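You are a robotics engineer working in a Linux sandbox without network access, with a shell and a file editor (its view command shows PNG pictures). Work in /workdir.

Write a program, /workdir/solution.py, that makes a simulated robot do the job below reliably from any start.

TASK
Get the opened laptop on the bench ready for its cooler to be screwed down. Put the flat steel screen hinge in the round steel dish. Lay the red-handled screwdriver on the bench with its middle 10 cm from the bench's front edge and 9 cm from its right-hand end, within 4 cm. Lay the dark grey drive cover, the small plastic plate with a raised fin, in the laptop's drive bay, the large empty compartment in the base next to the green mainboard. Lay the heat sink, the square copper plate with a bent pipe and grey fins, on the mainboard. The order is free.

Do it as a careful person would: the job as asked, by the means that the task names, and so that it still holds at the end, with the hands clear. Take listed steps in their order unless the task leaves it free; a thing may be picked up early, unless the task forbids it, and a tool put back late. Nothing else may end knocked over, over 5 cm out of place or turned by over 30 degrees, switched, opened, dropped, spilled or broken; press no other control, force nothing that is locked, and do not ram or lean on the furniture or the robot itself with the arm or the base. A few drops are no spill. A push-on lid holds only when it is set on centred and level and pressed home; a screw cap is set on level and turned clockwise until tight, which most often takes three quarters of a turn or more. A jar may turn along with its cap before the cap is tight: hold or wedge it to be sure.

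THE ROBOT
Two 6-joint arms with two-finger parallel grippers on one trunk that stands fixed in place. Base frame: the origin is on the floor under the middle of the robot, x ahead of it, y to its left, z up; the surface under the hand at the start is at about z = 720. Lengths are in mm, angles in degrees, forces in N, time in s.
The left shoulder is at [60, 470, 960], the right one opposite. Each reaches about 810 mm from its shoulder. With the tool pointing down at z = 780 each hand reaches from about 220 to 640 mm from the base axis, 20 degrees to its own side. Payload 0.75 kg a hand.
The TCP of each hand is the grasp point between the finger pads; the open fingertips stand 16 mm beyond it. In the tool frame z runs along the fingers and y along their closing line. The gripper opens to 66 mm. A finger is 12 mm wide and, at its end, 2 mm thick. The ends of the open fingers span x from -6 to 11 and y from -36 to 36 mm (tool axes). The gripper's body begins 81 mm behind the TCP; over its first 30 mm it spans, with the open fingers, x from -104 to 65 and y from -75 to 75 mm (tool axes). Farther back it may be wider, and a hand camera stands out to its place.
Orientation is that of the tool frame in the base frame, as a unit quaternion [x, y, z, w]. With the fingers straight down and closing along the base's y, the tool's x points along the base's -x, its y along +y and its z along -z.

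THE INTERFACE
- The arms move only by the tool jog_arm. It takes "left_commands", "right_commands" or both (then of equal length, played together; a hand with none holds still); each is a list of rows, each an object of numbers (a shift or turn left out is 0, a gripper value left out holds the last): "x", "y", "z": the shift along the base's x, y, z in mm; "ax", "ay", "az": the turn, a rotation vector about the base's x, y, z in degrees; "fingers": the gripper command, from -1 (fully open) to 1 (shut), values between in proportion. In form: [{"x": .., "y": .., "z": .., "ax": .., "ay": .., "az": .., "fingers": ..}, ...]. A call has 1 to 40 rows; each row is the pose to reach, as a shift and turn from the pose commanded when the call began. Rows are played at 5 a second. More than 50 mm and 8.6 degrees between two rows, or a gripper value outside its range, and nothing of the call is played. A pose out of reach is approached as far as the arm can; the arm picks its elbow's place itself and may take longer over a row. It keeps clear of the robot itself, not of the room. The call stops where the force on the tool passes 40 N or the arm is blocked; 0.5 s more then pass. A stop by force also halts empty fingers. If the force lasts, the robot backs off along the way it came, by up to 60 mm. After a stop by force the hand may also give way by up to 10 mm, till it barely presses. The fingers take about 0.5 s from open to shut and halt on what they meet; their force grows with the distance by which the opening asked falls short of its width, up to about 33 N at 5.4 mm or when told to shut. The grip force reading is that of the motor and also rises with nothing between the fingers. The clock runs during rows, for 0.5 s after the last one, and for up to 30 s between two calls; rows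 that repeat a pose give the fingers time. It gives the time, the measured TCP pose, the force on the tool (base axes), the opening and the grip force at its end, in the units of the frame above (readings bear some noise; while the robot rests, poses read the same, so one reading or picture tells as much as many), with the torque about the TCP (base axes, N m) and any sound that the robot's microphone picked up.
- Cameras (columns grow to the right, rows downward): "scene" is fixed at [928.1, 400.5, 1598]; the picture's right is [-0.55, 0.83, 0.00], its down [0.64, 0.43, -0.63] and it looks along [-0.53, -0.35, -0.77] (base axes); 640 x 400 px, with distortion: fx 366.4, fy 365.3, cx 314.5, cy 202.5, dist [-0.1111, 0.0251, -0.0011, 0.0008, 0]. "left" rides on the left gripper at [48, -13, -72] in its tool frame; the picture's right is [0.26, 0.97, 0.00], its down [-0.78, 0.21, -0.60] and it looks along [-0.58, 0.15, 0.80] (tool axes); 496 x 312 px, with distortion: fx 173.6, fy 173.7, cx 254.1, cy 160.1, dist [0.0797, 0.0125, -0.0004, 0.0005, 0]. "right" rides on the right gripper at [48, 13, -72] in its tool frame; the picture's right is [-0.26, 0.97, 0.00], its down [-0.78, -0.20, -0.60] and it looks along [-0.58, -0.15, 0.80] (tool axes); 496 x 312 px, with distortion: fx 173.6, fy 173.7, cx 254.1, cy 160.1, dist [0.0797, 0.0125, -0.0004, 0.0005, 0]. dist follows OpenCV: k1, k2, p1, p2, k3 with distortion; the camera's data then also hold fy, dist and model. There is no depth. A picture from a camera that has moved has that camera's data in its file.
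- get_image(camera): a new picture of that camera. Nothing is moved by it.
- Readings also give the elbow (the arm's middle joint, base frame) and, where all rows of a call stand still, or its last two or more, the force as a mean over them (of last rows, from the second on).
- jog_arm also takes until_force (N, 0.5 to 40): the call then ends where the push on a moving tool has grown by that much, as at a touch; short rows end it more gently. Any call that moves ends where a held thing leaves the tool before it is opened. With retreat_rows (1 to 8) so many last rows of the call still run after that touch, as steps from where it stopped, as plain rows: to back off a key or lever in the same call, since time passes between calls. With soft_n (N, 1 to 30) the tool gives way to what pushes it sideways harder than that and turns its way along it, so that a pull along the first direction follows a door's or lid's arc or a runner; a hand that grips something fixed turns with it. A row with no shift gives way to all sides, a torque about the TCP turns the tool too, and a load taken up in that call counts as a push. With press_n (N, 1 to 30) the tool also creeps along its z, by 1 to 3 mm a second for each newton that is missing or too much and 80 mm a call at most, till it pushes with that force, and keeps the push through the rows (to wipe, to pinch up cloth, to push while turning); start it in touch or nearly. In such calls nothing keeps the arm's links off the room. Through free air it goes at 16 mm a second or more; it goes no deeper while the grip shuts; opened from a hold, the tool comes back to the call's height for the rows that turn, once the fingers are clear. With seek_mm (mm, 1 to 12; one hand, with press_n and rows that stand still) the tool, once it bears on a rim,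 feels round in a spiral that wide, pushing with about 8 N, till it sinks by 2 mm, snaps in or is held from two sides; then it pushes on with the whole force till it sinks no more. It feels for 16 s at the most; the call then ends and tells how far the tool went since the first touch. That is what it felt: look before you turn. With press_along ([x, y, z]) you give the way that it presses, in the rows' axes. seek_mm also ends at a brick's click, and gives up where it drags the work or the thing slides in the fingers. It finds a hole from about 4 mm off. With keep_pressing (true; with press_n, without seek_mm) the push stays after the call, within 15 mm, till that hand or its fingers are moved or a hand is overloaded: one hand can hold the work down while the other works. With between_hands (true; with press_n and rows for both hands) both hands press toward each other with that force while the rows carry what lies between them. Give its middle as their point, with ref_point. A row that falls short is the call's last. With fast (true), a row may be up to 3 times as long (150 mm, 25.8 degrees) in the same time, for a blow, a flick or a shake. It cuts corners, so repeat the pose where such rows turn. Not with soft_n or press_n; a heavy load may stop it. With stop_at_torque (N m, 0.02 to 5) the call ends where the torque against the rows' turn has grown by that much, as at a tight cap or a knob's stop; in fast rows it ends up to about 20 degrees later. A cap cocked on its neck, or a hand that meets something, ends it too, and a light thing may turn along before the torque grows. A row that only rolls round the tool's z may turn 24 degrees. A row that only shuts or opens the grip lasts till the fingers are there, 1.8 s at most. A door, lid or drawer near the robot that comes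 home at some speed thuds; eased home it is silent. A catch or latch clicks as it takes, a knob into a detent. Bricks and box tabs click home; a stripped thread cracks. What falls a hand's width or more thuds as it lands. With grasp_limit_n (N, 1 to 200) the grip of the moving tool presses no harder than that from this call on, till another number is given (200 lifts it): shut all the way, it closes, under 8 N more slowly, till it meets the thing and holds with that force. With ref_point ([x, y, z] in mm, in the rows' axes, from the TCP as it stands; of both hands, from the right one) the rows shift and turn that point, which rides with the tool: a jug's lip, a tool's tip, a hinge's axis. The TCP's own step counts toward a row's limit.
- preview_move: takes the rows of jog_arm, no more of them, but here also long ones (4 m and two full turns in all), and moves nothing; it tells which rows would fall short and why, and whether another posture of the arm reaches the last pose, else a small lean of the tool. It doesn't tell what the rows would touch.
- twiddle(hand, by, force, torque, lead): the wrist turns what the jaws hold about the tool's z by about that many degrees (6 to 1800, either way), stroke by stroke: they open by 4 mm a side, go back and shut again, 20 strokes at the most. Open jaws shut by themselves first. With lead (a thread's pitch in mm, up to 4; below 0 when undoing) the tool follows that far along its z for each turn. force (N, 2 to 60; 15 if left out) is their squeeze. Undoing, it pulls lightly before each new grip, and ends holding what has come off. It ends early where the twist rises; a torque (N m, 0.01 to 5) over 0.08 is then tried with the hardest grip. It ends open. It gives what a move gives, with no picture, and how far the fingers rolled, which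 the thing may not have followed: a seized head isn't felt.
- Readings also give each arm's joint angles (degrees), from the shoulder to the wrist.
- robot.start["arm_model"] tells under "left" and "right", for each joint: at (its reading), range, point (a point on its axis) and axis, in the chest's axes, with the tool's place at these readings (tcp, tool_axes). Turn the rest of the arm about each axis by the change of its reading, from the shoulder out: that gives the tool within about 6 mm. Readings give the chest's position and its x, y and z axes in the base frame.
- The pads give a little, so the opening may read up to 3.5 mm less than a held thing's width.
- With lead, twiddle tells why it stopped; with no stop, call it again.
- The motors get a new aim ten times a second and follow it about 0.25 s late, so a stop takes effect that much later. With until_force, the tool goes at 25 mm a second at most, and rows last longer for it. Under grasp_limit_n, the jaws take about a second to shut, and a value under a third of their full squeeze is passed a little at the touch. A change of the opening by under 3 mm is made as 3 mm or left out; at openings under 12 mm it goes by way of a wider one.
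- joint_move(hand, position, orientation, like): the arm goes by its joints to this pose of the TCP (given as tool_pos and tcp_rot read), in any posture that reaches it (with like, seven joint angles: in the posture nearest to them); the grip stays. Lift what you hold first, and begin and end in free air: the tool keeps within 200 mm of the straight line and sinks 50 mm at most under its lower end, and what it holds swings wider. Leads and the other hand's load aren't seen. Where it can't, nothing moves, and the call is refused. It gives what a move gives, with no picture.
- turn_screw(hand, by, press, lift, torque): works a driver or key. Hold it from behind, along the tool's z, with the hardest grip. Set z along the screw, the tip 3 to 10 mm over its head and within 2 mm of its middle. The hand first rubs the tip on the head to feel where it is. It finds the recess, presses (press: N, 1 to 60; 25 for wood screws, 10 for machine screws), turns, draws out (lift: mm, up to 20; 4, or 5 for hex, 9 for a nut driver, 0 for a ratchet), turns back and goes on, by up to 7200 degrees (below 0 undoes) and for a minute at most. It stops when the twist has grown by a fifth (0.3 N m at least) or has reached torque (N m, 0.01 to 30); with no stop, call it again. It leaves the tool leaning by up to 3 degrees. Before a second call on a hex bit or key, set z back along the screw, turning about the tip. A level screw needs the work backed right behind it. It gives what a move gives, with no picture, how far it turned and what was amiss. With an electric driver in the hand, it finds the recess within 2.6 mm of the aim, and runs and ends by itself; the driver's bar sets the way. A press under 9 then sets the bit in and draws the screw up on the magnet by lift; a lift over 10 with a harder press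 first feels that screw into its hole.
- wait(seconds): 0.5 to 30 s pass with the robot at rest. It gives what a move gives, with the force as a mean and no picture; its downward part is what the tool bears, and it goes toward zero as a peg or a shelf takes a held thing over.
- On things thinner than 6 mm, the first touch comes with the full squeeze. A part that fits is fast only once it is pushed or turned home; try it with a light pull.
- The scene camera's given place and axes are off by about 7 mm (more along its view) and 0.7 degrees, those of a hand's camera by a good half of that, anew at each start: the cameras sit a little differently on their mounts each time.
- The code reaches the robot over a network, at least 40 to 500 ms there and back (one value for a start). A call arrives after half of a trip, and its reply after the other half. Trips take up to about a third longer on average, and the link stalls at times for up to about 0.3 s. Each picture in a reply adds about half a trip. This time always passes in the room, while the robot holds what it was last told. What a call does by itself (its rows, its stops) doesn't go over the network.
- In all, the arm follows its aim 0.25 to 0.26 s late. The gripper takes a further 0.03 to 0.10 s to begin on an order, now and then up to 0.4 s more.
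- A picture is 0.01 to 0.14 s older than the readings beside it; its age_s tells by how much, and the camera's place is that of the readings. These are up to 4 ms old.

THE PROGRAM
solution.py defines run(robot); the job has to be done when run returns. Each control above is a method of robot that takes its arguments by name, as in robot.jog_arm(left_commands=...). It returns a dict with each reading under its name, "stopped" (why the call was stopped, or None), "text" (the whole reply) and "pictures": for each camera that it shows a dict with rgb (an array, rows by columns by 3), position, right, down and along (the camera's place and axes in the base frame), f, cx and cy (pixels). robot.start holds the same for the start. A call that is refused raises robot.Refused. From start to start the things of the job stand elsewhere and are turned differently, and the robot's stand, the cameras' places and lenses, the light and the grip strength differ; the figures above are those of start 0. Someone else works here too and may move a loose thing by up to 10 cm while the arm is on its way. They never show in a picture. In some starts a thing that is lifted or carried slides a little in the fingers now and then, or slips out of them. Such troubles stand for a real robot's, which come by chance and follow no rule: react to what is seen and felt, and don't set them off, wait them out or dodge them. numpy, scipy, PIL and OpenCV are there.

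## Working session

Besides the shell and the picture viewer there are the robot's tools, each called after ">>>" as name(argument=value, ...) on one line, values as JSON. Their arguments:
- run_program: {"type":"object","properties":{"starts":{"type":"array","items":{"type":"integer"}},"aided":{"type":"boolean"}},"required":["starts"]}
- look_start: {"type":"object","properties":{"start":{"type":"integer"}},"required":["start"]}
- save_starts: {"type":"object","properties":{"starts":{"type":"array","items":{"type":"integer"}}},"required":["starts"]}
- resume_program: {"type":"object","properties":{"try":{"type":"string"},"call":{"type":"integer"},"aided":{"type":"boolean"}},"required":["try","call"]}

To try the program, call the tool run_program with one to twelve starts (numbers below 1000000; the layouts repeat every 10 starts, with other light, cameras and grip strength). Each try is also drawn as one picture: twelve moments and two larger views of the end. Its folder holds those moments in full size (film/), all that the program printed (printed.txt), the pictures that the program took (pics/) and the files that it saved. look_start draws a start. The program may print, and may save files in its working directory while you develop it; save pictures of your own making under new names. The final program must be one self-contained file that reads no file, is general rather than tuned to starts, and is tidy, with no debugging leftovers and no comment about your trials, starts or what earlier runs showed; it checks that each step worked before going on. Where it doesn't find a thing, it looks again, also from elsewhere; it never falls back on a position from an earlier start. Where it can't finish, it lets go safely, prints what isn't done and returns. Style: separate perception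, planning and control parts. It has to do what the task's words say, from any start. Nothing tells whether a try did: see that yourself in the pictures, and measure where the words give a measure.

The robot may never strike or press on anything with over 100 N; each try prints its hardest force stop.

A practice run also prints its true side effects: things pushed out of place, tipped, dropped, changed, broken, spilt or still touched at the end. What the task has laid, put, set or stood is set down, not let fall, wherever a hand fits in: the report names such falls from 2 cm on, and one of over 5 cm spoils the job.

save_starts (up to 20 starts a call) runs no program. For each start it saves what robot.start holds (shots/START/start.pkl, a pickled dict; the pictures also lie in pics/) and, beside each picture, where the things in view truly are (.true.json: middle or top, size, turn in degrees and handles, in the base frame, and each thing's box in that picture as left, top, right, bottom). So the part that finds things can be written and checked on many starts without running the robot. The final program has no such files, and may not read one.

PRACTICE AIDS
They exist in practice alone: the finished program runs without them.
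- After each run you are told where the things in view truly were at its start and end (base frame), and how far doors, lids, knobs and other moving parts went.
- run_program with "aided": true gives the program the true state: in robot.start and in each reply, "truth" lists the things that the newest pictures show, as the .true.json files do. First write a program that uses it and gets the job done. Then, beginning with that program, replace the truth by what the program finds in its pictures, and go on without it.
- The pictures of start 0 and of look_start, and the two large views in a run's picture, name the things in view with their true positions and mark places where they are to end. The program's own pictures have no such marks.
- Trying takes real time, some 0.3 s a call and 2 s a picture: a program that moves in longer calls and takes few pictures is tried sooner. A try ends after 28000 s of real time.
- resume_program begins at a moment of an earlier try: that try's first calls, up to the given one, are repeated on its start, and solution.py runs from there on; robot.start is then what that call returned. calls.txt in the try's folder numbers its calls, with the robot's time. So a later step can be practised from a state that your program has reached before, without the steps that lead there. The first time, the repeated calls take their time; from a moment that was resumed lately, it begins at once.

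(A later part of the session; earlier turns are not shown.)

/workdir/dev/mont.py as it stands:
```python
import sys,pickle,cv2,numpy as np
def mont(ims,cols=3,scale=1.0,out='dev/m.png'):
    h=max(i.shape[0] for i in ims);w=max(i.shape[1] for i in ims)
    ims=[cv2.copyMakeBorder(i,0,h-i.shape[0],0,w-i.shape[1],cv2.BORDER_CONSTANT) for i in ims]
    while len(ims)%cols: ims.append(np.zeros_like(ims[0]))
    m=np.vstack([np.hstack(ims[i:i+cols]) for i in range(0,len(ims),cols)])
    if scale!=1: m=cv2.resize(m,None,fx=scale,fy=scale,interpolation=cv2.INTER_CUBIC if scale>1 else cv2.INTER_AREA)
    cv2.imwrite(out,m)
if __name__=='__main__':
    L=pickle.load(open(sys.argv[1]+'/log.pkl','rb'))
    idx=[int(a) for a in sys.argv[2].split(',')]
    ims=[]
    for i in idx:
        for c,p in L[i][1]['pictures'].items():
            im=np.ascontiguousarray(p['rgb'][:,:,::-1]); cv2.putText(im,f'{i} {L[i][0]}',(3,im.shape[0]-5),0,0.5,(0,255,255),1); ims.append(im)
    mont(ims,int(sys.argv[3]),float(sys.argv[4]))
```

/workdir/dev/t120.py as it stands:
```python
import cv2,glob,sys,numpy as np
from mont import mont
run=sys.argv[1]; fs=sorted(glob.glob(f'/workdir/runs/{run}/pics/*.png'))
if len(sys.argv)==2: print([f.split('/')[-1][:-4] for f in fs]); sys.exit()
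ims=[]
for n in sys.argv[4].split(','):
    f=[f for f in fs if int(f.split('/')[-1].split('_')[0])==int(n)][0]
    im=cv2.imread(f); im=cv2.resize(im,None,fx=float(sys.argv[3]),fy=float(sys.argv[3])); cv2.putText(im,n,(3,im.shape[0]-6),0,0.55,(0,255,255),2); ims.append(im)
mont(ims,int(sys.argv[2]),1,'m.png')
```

View /workdir/dev/m.png

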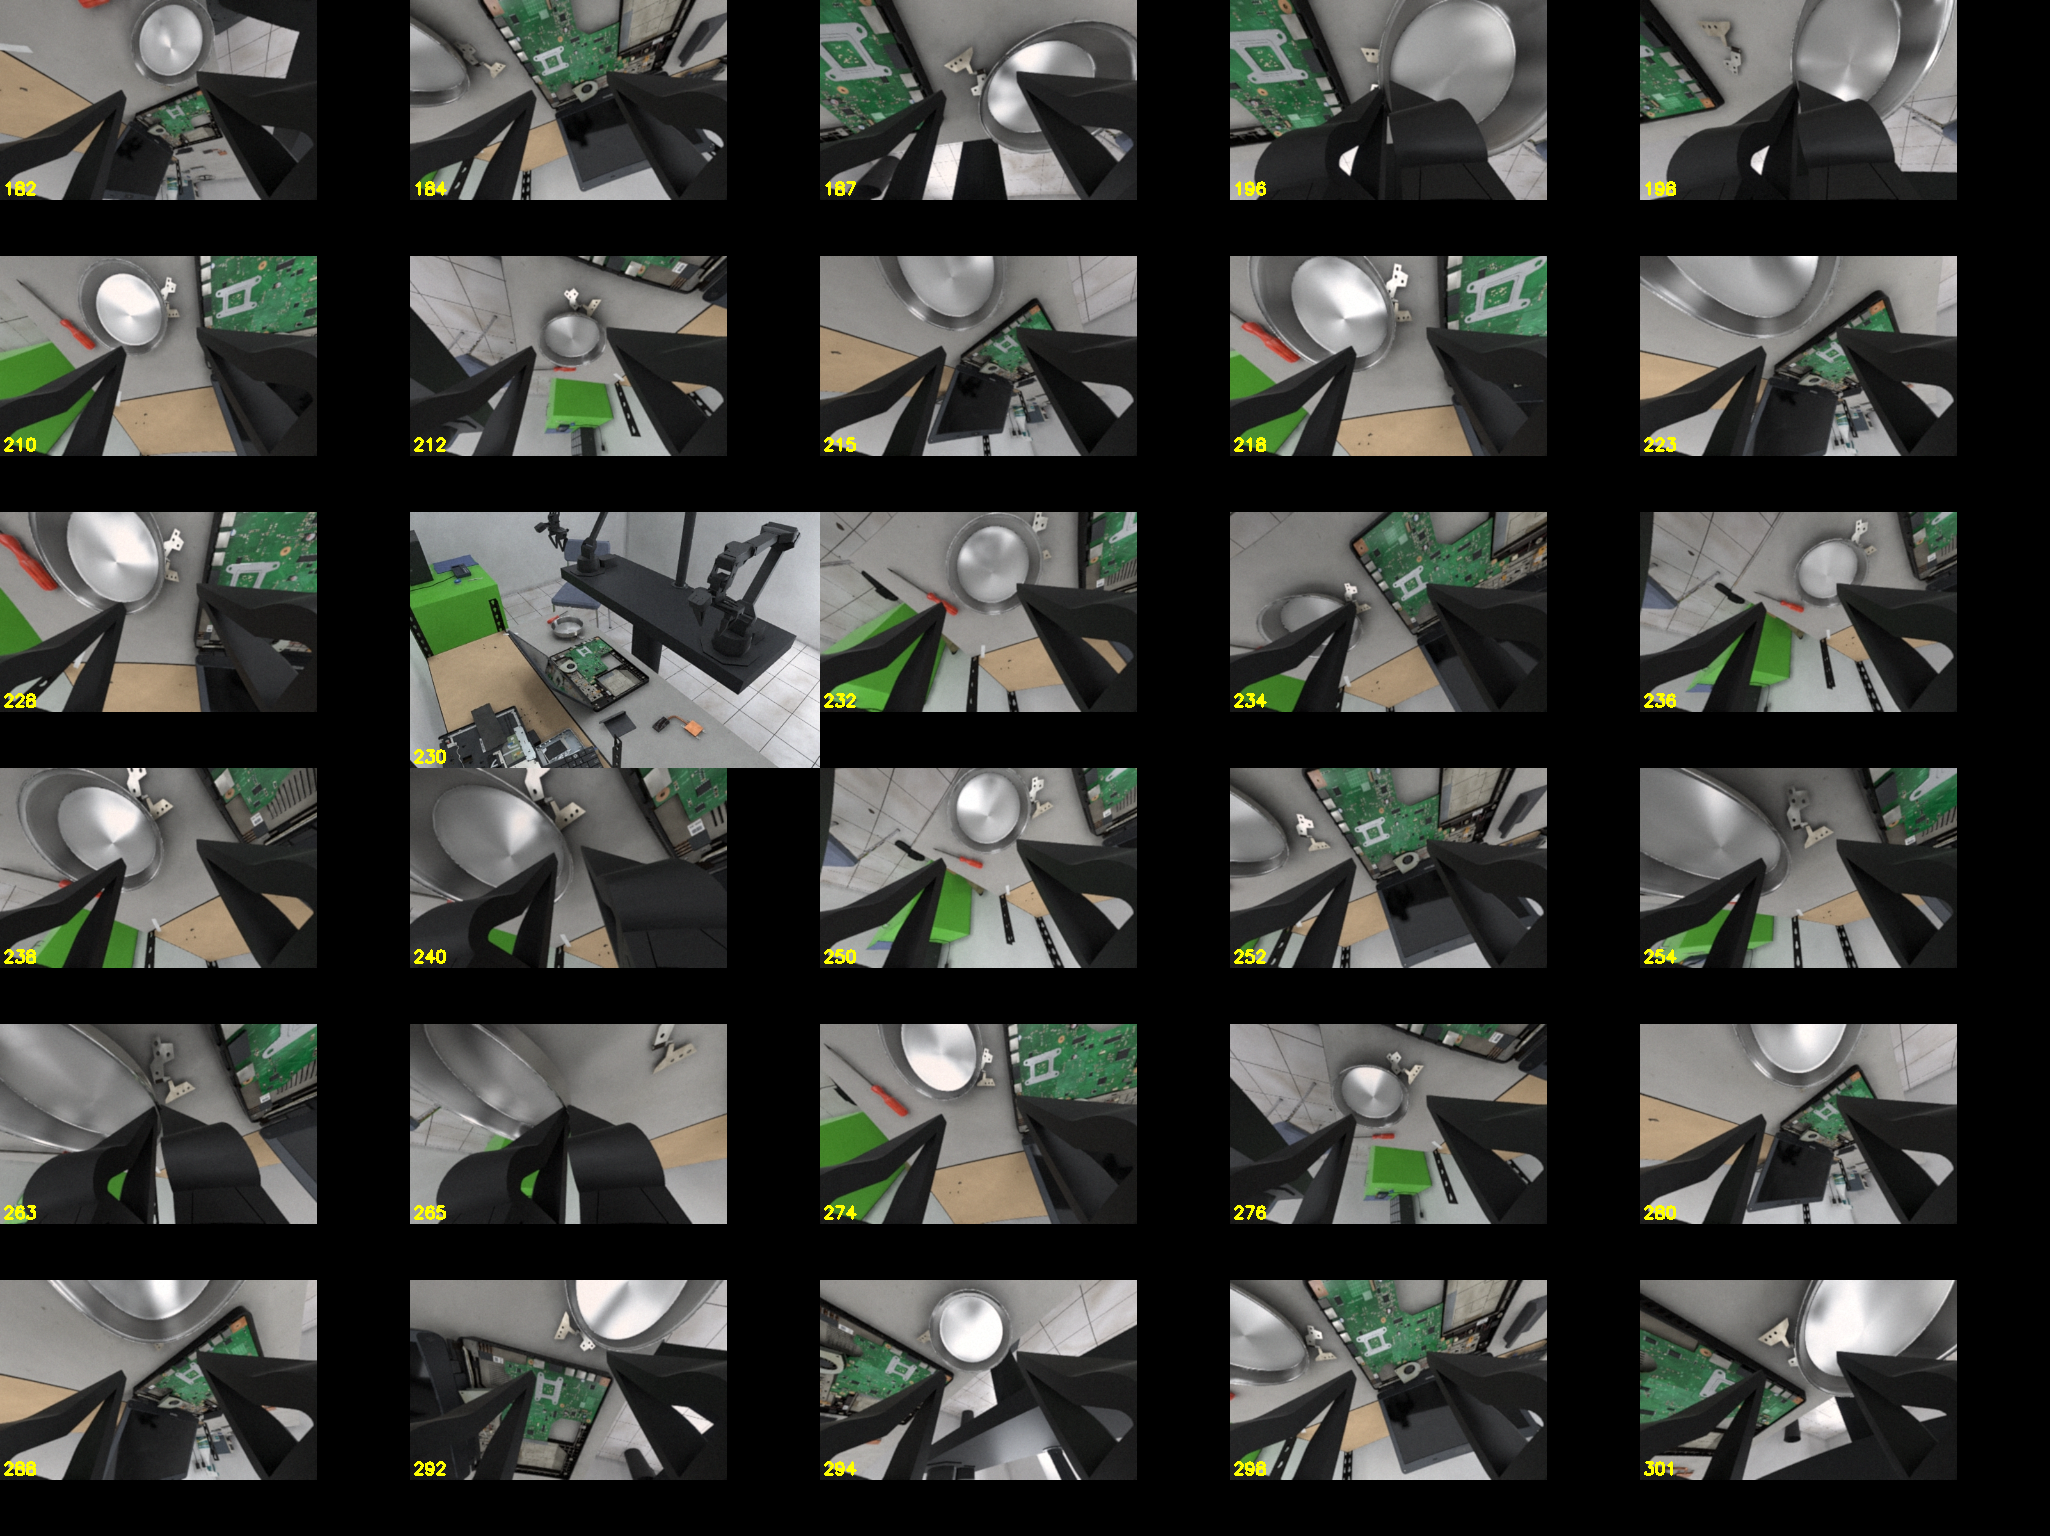

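```bash
cd /workdir/dev; python3 t120.py 039_start1019 5 0.64 309,312,329,331,333,342,344,352,416,418,421,433,435,443,450,452,459,472,474,481,489,491,499,513,515,523,529,531,540,542,557,560,568,570,582
```

```text
(no output)
```

View /workdir/dev/m.png

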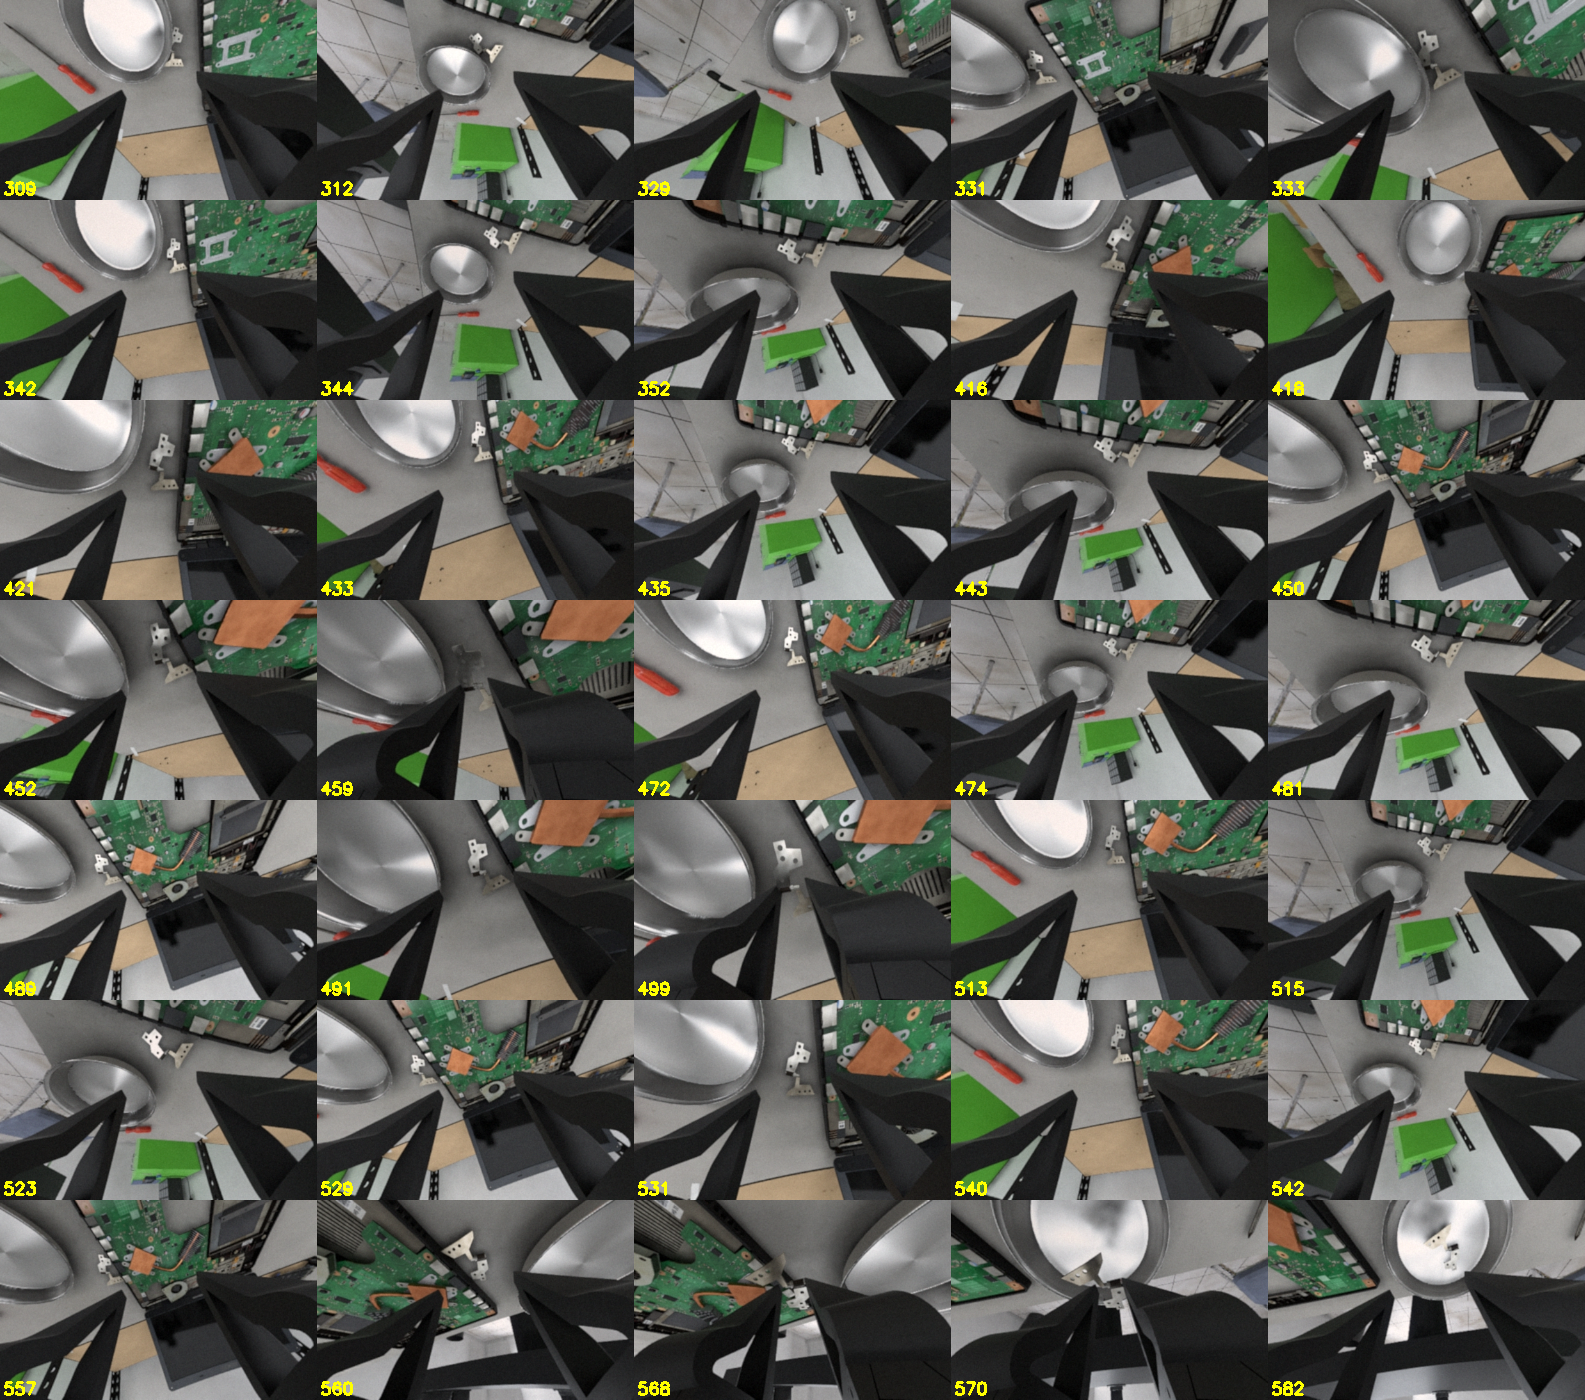

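```bash
cd /workdir/dev; ls; cat x4.py; echo ------; cat x6.py; echo -----; cat probe.py | head -60; cat build.py
```

```text
T1.png
T3.png
T4.png
_sol.py
askew.pkl
base.py
base2.py
build.py
cams.pkl
dbg.py
dl.sh
e.py
e1.py
e2.py
e3.py
e4.py
ed.py
final_v31.py
final_v32.py
fm_005_start0_left.npy
fm_005_start0_right.npy
fm_005_start18_left.npy
fm_005_start18_right.npy
fm_005_start2_left.npy
fm_005_start2_right.npy
fm_005_start9_left.npy
fm_005_start9_right.npy
gauge.npy
geo.py
ims_dish.pkl
ims_driv.pkl
ims_heat.pkl
ims_hing.pkl
ims_scre.pkl
kin.py
lib.py
lint.py
m.png
m0.png
m1.png
m2.png
mkset.py
mont.py
probe.py
proxy.py
q.sh
rbuild.py
replay.py
res_dish.pkl
res_driv.pkl
res_heat.pkl
res_hing.pkl
res_scre.pkl
set.pkl
sh.sh
src_v32
t1.py
t10.py
t100.py
t101.py
t102.py
t103.py
t104.py
t105.py
t106.py
t107.py
t108.py
t109.py
t11.py
t110.py
t111.py
t12.py
t120.py
t13.py
t2.py
t20.py
t21.py
t22.py
t23.py
t24.py
t25.py
t26.py
t27.py
t28.py
t29.py
t3.py
t30.py
t31.py
t32.py
t33.py
t34.py
t4.py
t40.py
t41.py
t42.py
t43.py
t44.py
t45.py
t5.py
t50.py
t51.py
t52.py
t53.py
t54.py
t55.py
t56.py
t57.py
t58.py
t59.py
t6.py
t60.py
t61.py
t62.py
t7.py
t70.py
t71.py
t72.py
t73.py
t74.py
t75.py
t76.py
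t77.py
t8.py
t80.py
t81.py
t82.py
t9.py
t90.py
t91.py
t92.py
t93.py
t94.py
t95.py
t96.py
t97.py
tc.py
tt.py
ve.py
x1.py
x2.py
x3.py
x4.py
x5.py
x6.py
# drop test: the first carry of each thing is let fall somewhere on its way
DROPS={}; RNG=np.random.default_rng(); CUT=[None]; NDROP=1; WHICH=None
_carry=Job.carry; _send=Arm.send; _call=Link.call
def carry(self,plan,goal):
    DROPS[plan.thing]=DROPS.get(plan.thing,0)+1
    if DROPS[plan.thing]>NDROP or (WHICH and plan.thing.name not in WHICH): return _carry(self,plan,goal)
    arm=self.arms[plan.hand]; path=self.planners[plan.hand].route(arm.joints,arm.chain.posture(raised(goal@plan.hold,HOVER))[0][0],arm.opening,plan)
    at=arm.chain.forward(path)[:,:3,3]; s=np.cumsum(np.r_[0,norm(np.diff(at,axis=0))]); k=max(int(np.searchsorted(s,RNG.uniform(0.15,0.9)*s[-1])),1)
    if k>18: arm.follow(path[:k-10]); path=path[k-10:]; k=10
    CUT[0]=(min(k+1,len(path)-1),1-2*(arm.opening+14)/66); arm.follow(path[:k+4]); arm.send([arm.command]*3,0)
    say('DROP',plan.thing.name,arm.opening); raise Trouble('dropped on purpose')
def call(self,name,**k):
    if CUT[0] and name=='jog_arm':
        for r in list(k.values())[0][CUT[0][0]:]: r['fingers']=CUT[0][1]
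        CUT[0]=None
    return _call(self,name,**k)
Job.carry=carry; Link.call=call; Job.ATTEMPTS=4; Job.ROUNDS=1
------

# ---- dev only: the first grip of each thing is off-centre and weak, so that it pivots
_SEEN=set()
_mv=Job.move_thing
def _move_thing(self,task,place):
    th=task.thing
    if th in _SEEN or th in (DISH,HINGE): return _mv(self,task,place)
    _SEEN.add(th); G=th.grips
    th.grips=(replace(G[2],point=(27,-28.3,11)),) if th is COVER else (G[1],) if th is SCREWDRIVER else G
    ways_to_take.cache_clear()
    call=Link.call
    def weak(s,name,**k):
        if name=='jog_arm': k['grasp_limit_n']={COVER:2.5,SCREWDRIVER:2.5,SINK:4}[th]
        return call(s,name,**k)
    take=Job.take
    def wtake(s,plan,*a,**k):
        sf=Arm.set_fingers
        def wsf(arm,o):
            Link.call=weak
            try: sf(arm,o); sf(arm,o)
            finally: Link.call=call
        Arm.set_fingers=wsf
        try: take(s,plan,*a,**k)
        finally: Arm.set_fingers=sf
    Job.take=wtake
    try: return _mv(self,task,place)
    finally:
        Job.take=take; th.grips=G; ways_to_take.cache_clear()
        for h in HANDS: self.link.call('jog_arm',**{h+'_commands':[{'x':0}]},grasp_limit_n=200)
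-----
def run(robot):
    s = robot.start
    print({k: s[k] for k in s if k.startswith("left_")})
    r = robot.get_image(camera="left")
    for t in r.get("truth") or []:
        if "cover" in t["name"]: print(t)
import glob,sys
def source(extra=(),upto='99'):
    return ''.join(open(f).read() for f in sorted(glob.glob('/workdir/src/*.py')) if f.split('/')[-1][:2]<=upto)+''.join(open(f).read() for f in extra)
if __name__=='__main__':
    open('/workdir/solution.py','w').write(source(sys.argv[1:]).rstrip()+'\n')
```

```bash
cd /workdir/runs; for d in 0[123]*; do f=$d/printed.txt; n=$(grep -c "^hinge:" $f 2>/dev/null); [ "$n" != "0" ] && [ -n "$n" ] && { echo "== $d $n"; grep "^hinge:" $f | cut -c1-90 | sed 's/the right hand stopped in row [0-9]* (right hand)://' | tr '\n' '|'; echo; }; done; ls -d 0[123]* | wc -l
```

```text
== 018_start29 1
hinge:  the held thing left the tool; the com|
== 021_start100 1
hinge:  the held thing left the tool; the com|
== 021_start107 3
hinge:  the held thing left the tool; the co|hinge:  the held thing left the tool; the com|hinge:  the held thing left the tool; the com|
== 022_start110 2
hinge: dropped on purpose|hinge: the fingers missed the hinge|
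== 022_start111 1
hinge: dropped on purpose|
== 022_start113 4
hinge: dropped on purpose|hinge: the hinge does not stay where it was seen|hinge: the hinge does not stay where it was seen|hinge: the hinge does not stay where it was seen|
== 022_start114 4
hinge: dropped on purpose|hinge: the hinge does not stay where it was seen|hinge: the hinge does not stay where it was seen|hinge: the hinge does not stay where it was seen|
== 022_start118 1
hinge: dropped on purpose|
== 022_start119 2
hinge: dropped on purpose|hinge: the fingers missed the hinge|
== 023_start123 7
hinge: no hand can move the hinge|hinge: no hand can move the hinge|hinge: no hand can move the hinge|hinge: no hand can move the hinge|hinge: no hand can move the hinge|hinge: no hand can move the hinge|hinge: no hand can move the hinge|
== 023_start124 7
hinge: the fingers do not get round the hinge|hinge: no hand can move the hinge|hinge: no hand can move the hinge|hinge: no hand can move the hinge|hinge: no hand can move the hinge|hinge: no hand can move the hinge|hinge: no hand can move the hinge|
== 023_start125 3
hinge: dropped on purpose|hinge: dropped on purpose|hinge: dropped on purpose|
== 023_start126 3
hinge: dropped on purpose|hinge: dropped on purpose|hinge: dropped on purpose|
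== 023_start128 3
hinge: dropped on purpose|hinge: dropped on purpose|hinge: dropped on purpose|
== 023_start129 3
hinge: dropped on purpose|hinge: dropped on purpose|hinge: dropped on purpose|
== 029_start153 3
hinge: the fingers missed the hinge|hinge: the hinge is not found|hinge: the fingers missed the hinge|
== 031_start165 1
hinge:  the held thing left the tool; the com|
== 038_start181 1
hinge:  the held thing left the tool; the com|
== 039_start1019 10
hinge:  the held thing left the tool; the co|hinge:  the force on the tool passed its limi|hinge: the dish has been moved|hinge: the dish has been moved|hinge: the fingers do not get round the hinge|hinge: the fingers missed the hinge|hinge: the fingers missed the hinge|hinge: the hinge has tipped between the fingers|hinge: the hinge has tipped between the fingers|hinge: the fingers missed the hinge|
108
```

```bash
cd /workdir/runs; for d in 018_start29 021_start100 021_start107 031_start165 038_start181; do echo == $d; grep -A14 "PRINT hinge" $d/dbg.txt | grep "PRINT\|askew hinge 45\|plan hinge\|find dish" | cut -c1-170; done; echo; for d in 021_start10? 031_start16? 031_start17? 038_* 037_*; do echo -n "$d: "; grep -c "left the tool\|slipped\|tipped bet" $d/printed.txt; done | tr '\n' ' '
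```

```text
== 018_start29
== 021_start100
[92] PRINT hinge: the right hand stopped in row 1 (right hand): the held thing left the tool; the commanded pose is now the measured one
[94] find dish [ 401.  -284.2  720. ] y-0 t0 q0.62 s0.90 next q0.32 s0.67  T [ 402. -287.  741.] y136 t0 z720.0
[96] plan hinge right w18.3 cost 0.2 lean 0 roll 0 goal [ -48.2 -356.1   14.5] y-31 t0
[117] find dish [ 401.4 -284.4  720. ] y-0 t0 q0.67 s0.91   T [ 402. -287.  741.] y136 t0 z720.0
[121] find dish [ 401.1 -284.3  720. ] y-0 t0 q0.64 s0.92   T [ 402. -287.  741.] y136 t0 z720.0
== 021_start107
[113] PRINT hinge: the right hand stopped in row 10 (right hand): the held thing left the tool; the commanded pose is now the measured one
[115] find dish [ 486.2 -295.8  720. ] y0 t0 q0.69 s0.95   T [ 484. -298.  741.] y165 t0 z720.0
[117] plan hinge right w18.3 cost 0.5 lean 0 roll 0 goal [ -17.1 -368.8   14.5] y-30 t0
[128] PRINT hinge: the right hand stopped in row 5 (right hand): the held thing left the tool; the commanded pose is now the measured one
[130] find dish [ 486.7 -295.4  720. ] y0 t0 q0.66 s0.94   T [ 484. -298.  741.] y165 t0 z720.0
[132] plan hinge right w18.3 cost 0.2 lean 0 roll 0 goal [ -16.6 -368.4   14.5] y-30 t0
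[143] PRINT hinge: the right hand stopped in row 5 (right hand): the held thing left the tool; the commanded pose is now the measured one
[145] find dish [ 486.3 -295.2  720. ] y0 t0 q0.65 s0.94   T [ 484. -298.  741.] y165 t0 z720.0
[147] plan hinge right w18.3 cost 0.2 lean 0 roll 0 goal [ -17.1 -368.2   14.5] y-30 t0
[170] find dish [ 486.4 -295.4  720. ] y0 t0 q0.67 s0.91   T [ 484. -298.  741.] y165 t0 z720.0
[174] find dish [ 486.2 -295.   720. ] y0 t0 q0.65 s0.90   T [ 484. -298.  741.] y165 t0 z720.0
== 031_start165
[92] PRINT hinge: the right hand stopped in row 1 (right hand): the held thing left the tool; the commanded pose is now the measured one
[107] askew hinge 45 [424.2   6.3 736.8] y1 t7 q0.71 s1.00 look0  T [416.   0. 739.] y1 t0 z736.0
[109] find dish [ 405.6 -142.8  720. ] y0 t0 q0.73 s0.87   T [ 395. -149.  741.] y9 t0 z720.0
[109] plan hinge right w18.3 cost 10.4 lean -16 roll 0 goal [-106.9 -269.4   14.5] y-31 t0
== 038_start181
[130] PRINT hinge: the right hand stopped in row 9 (right hand): the held thing left the tool; the commanded pose is now the measured one
[144] askew hinge 45 [ 413.1 -275.4  733.5] y23 t2 q0.67 s1.00 look0  T [ 406. -274.  737.] y24 t0 z734.0
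[146] find dish [ 408.9 -294.4  720. ] y0 t0 q0.79 s0.89   T [ 401. -293.  741.] y-168 t0 z720.0
[148] plan hinge right w18.3 cost 14.5 lean 8 roll 0 goal [ -47.  -364.1   14.5] y31 t0

021_start100: 2 021_start102: 0 021_start105: 1 021_start106: 0 021_start107: 4 031_start165: 1 031_start166: 0 031_start167: 0 031_start168: 0 031_start169: 0 031_start170: 0 031_start171: 1 031_start172: 0 031_start173: 0 031_start174: 0 038_start180: 1 038_start181: 3 038_start182: 0 038_start183: 0 038_start185: 0 038_start186: 0 038_start187: 0 038_start189: 0 038_start196: 0 038_start246: 0 037_start176: 0 037_start178: 0 037_start184: 2 grep: 018_start29/dbg.txt: No such file or directory
```

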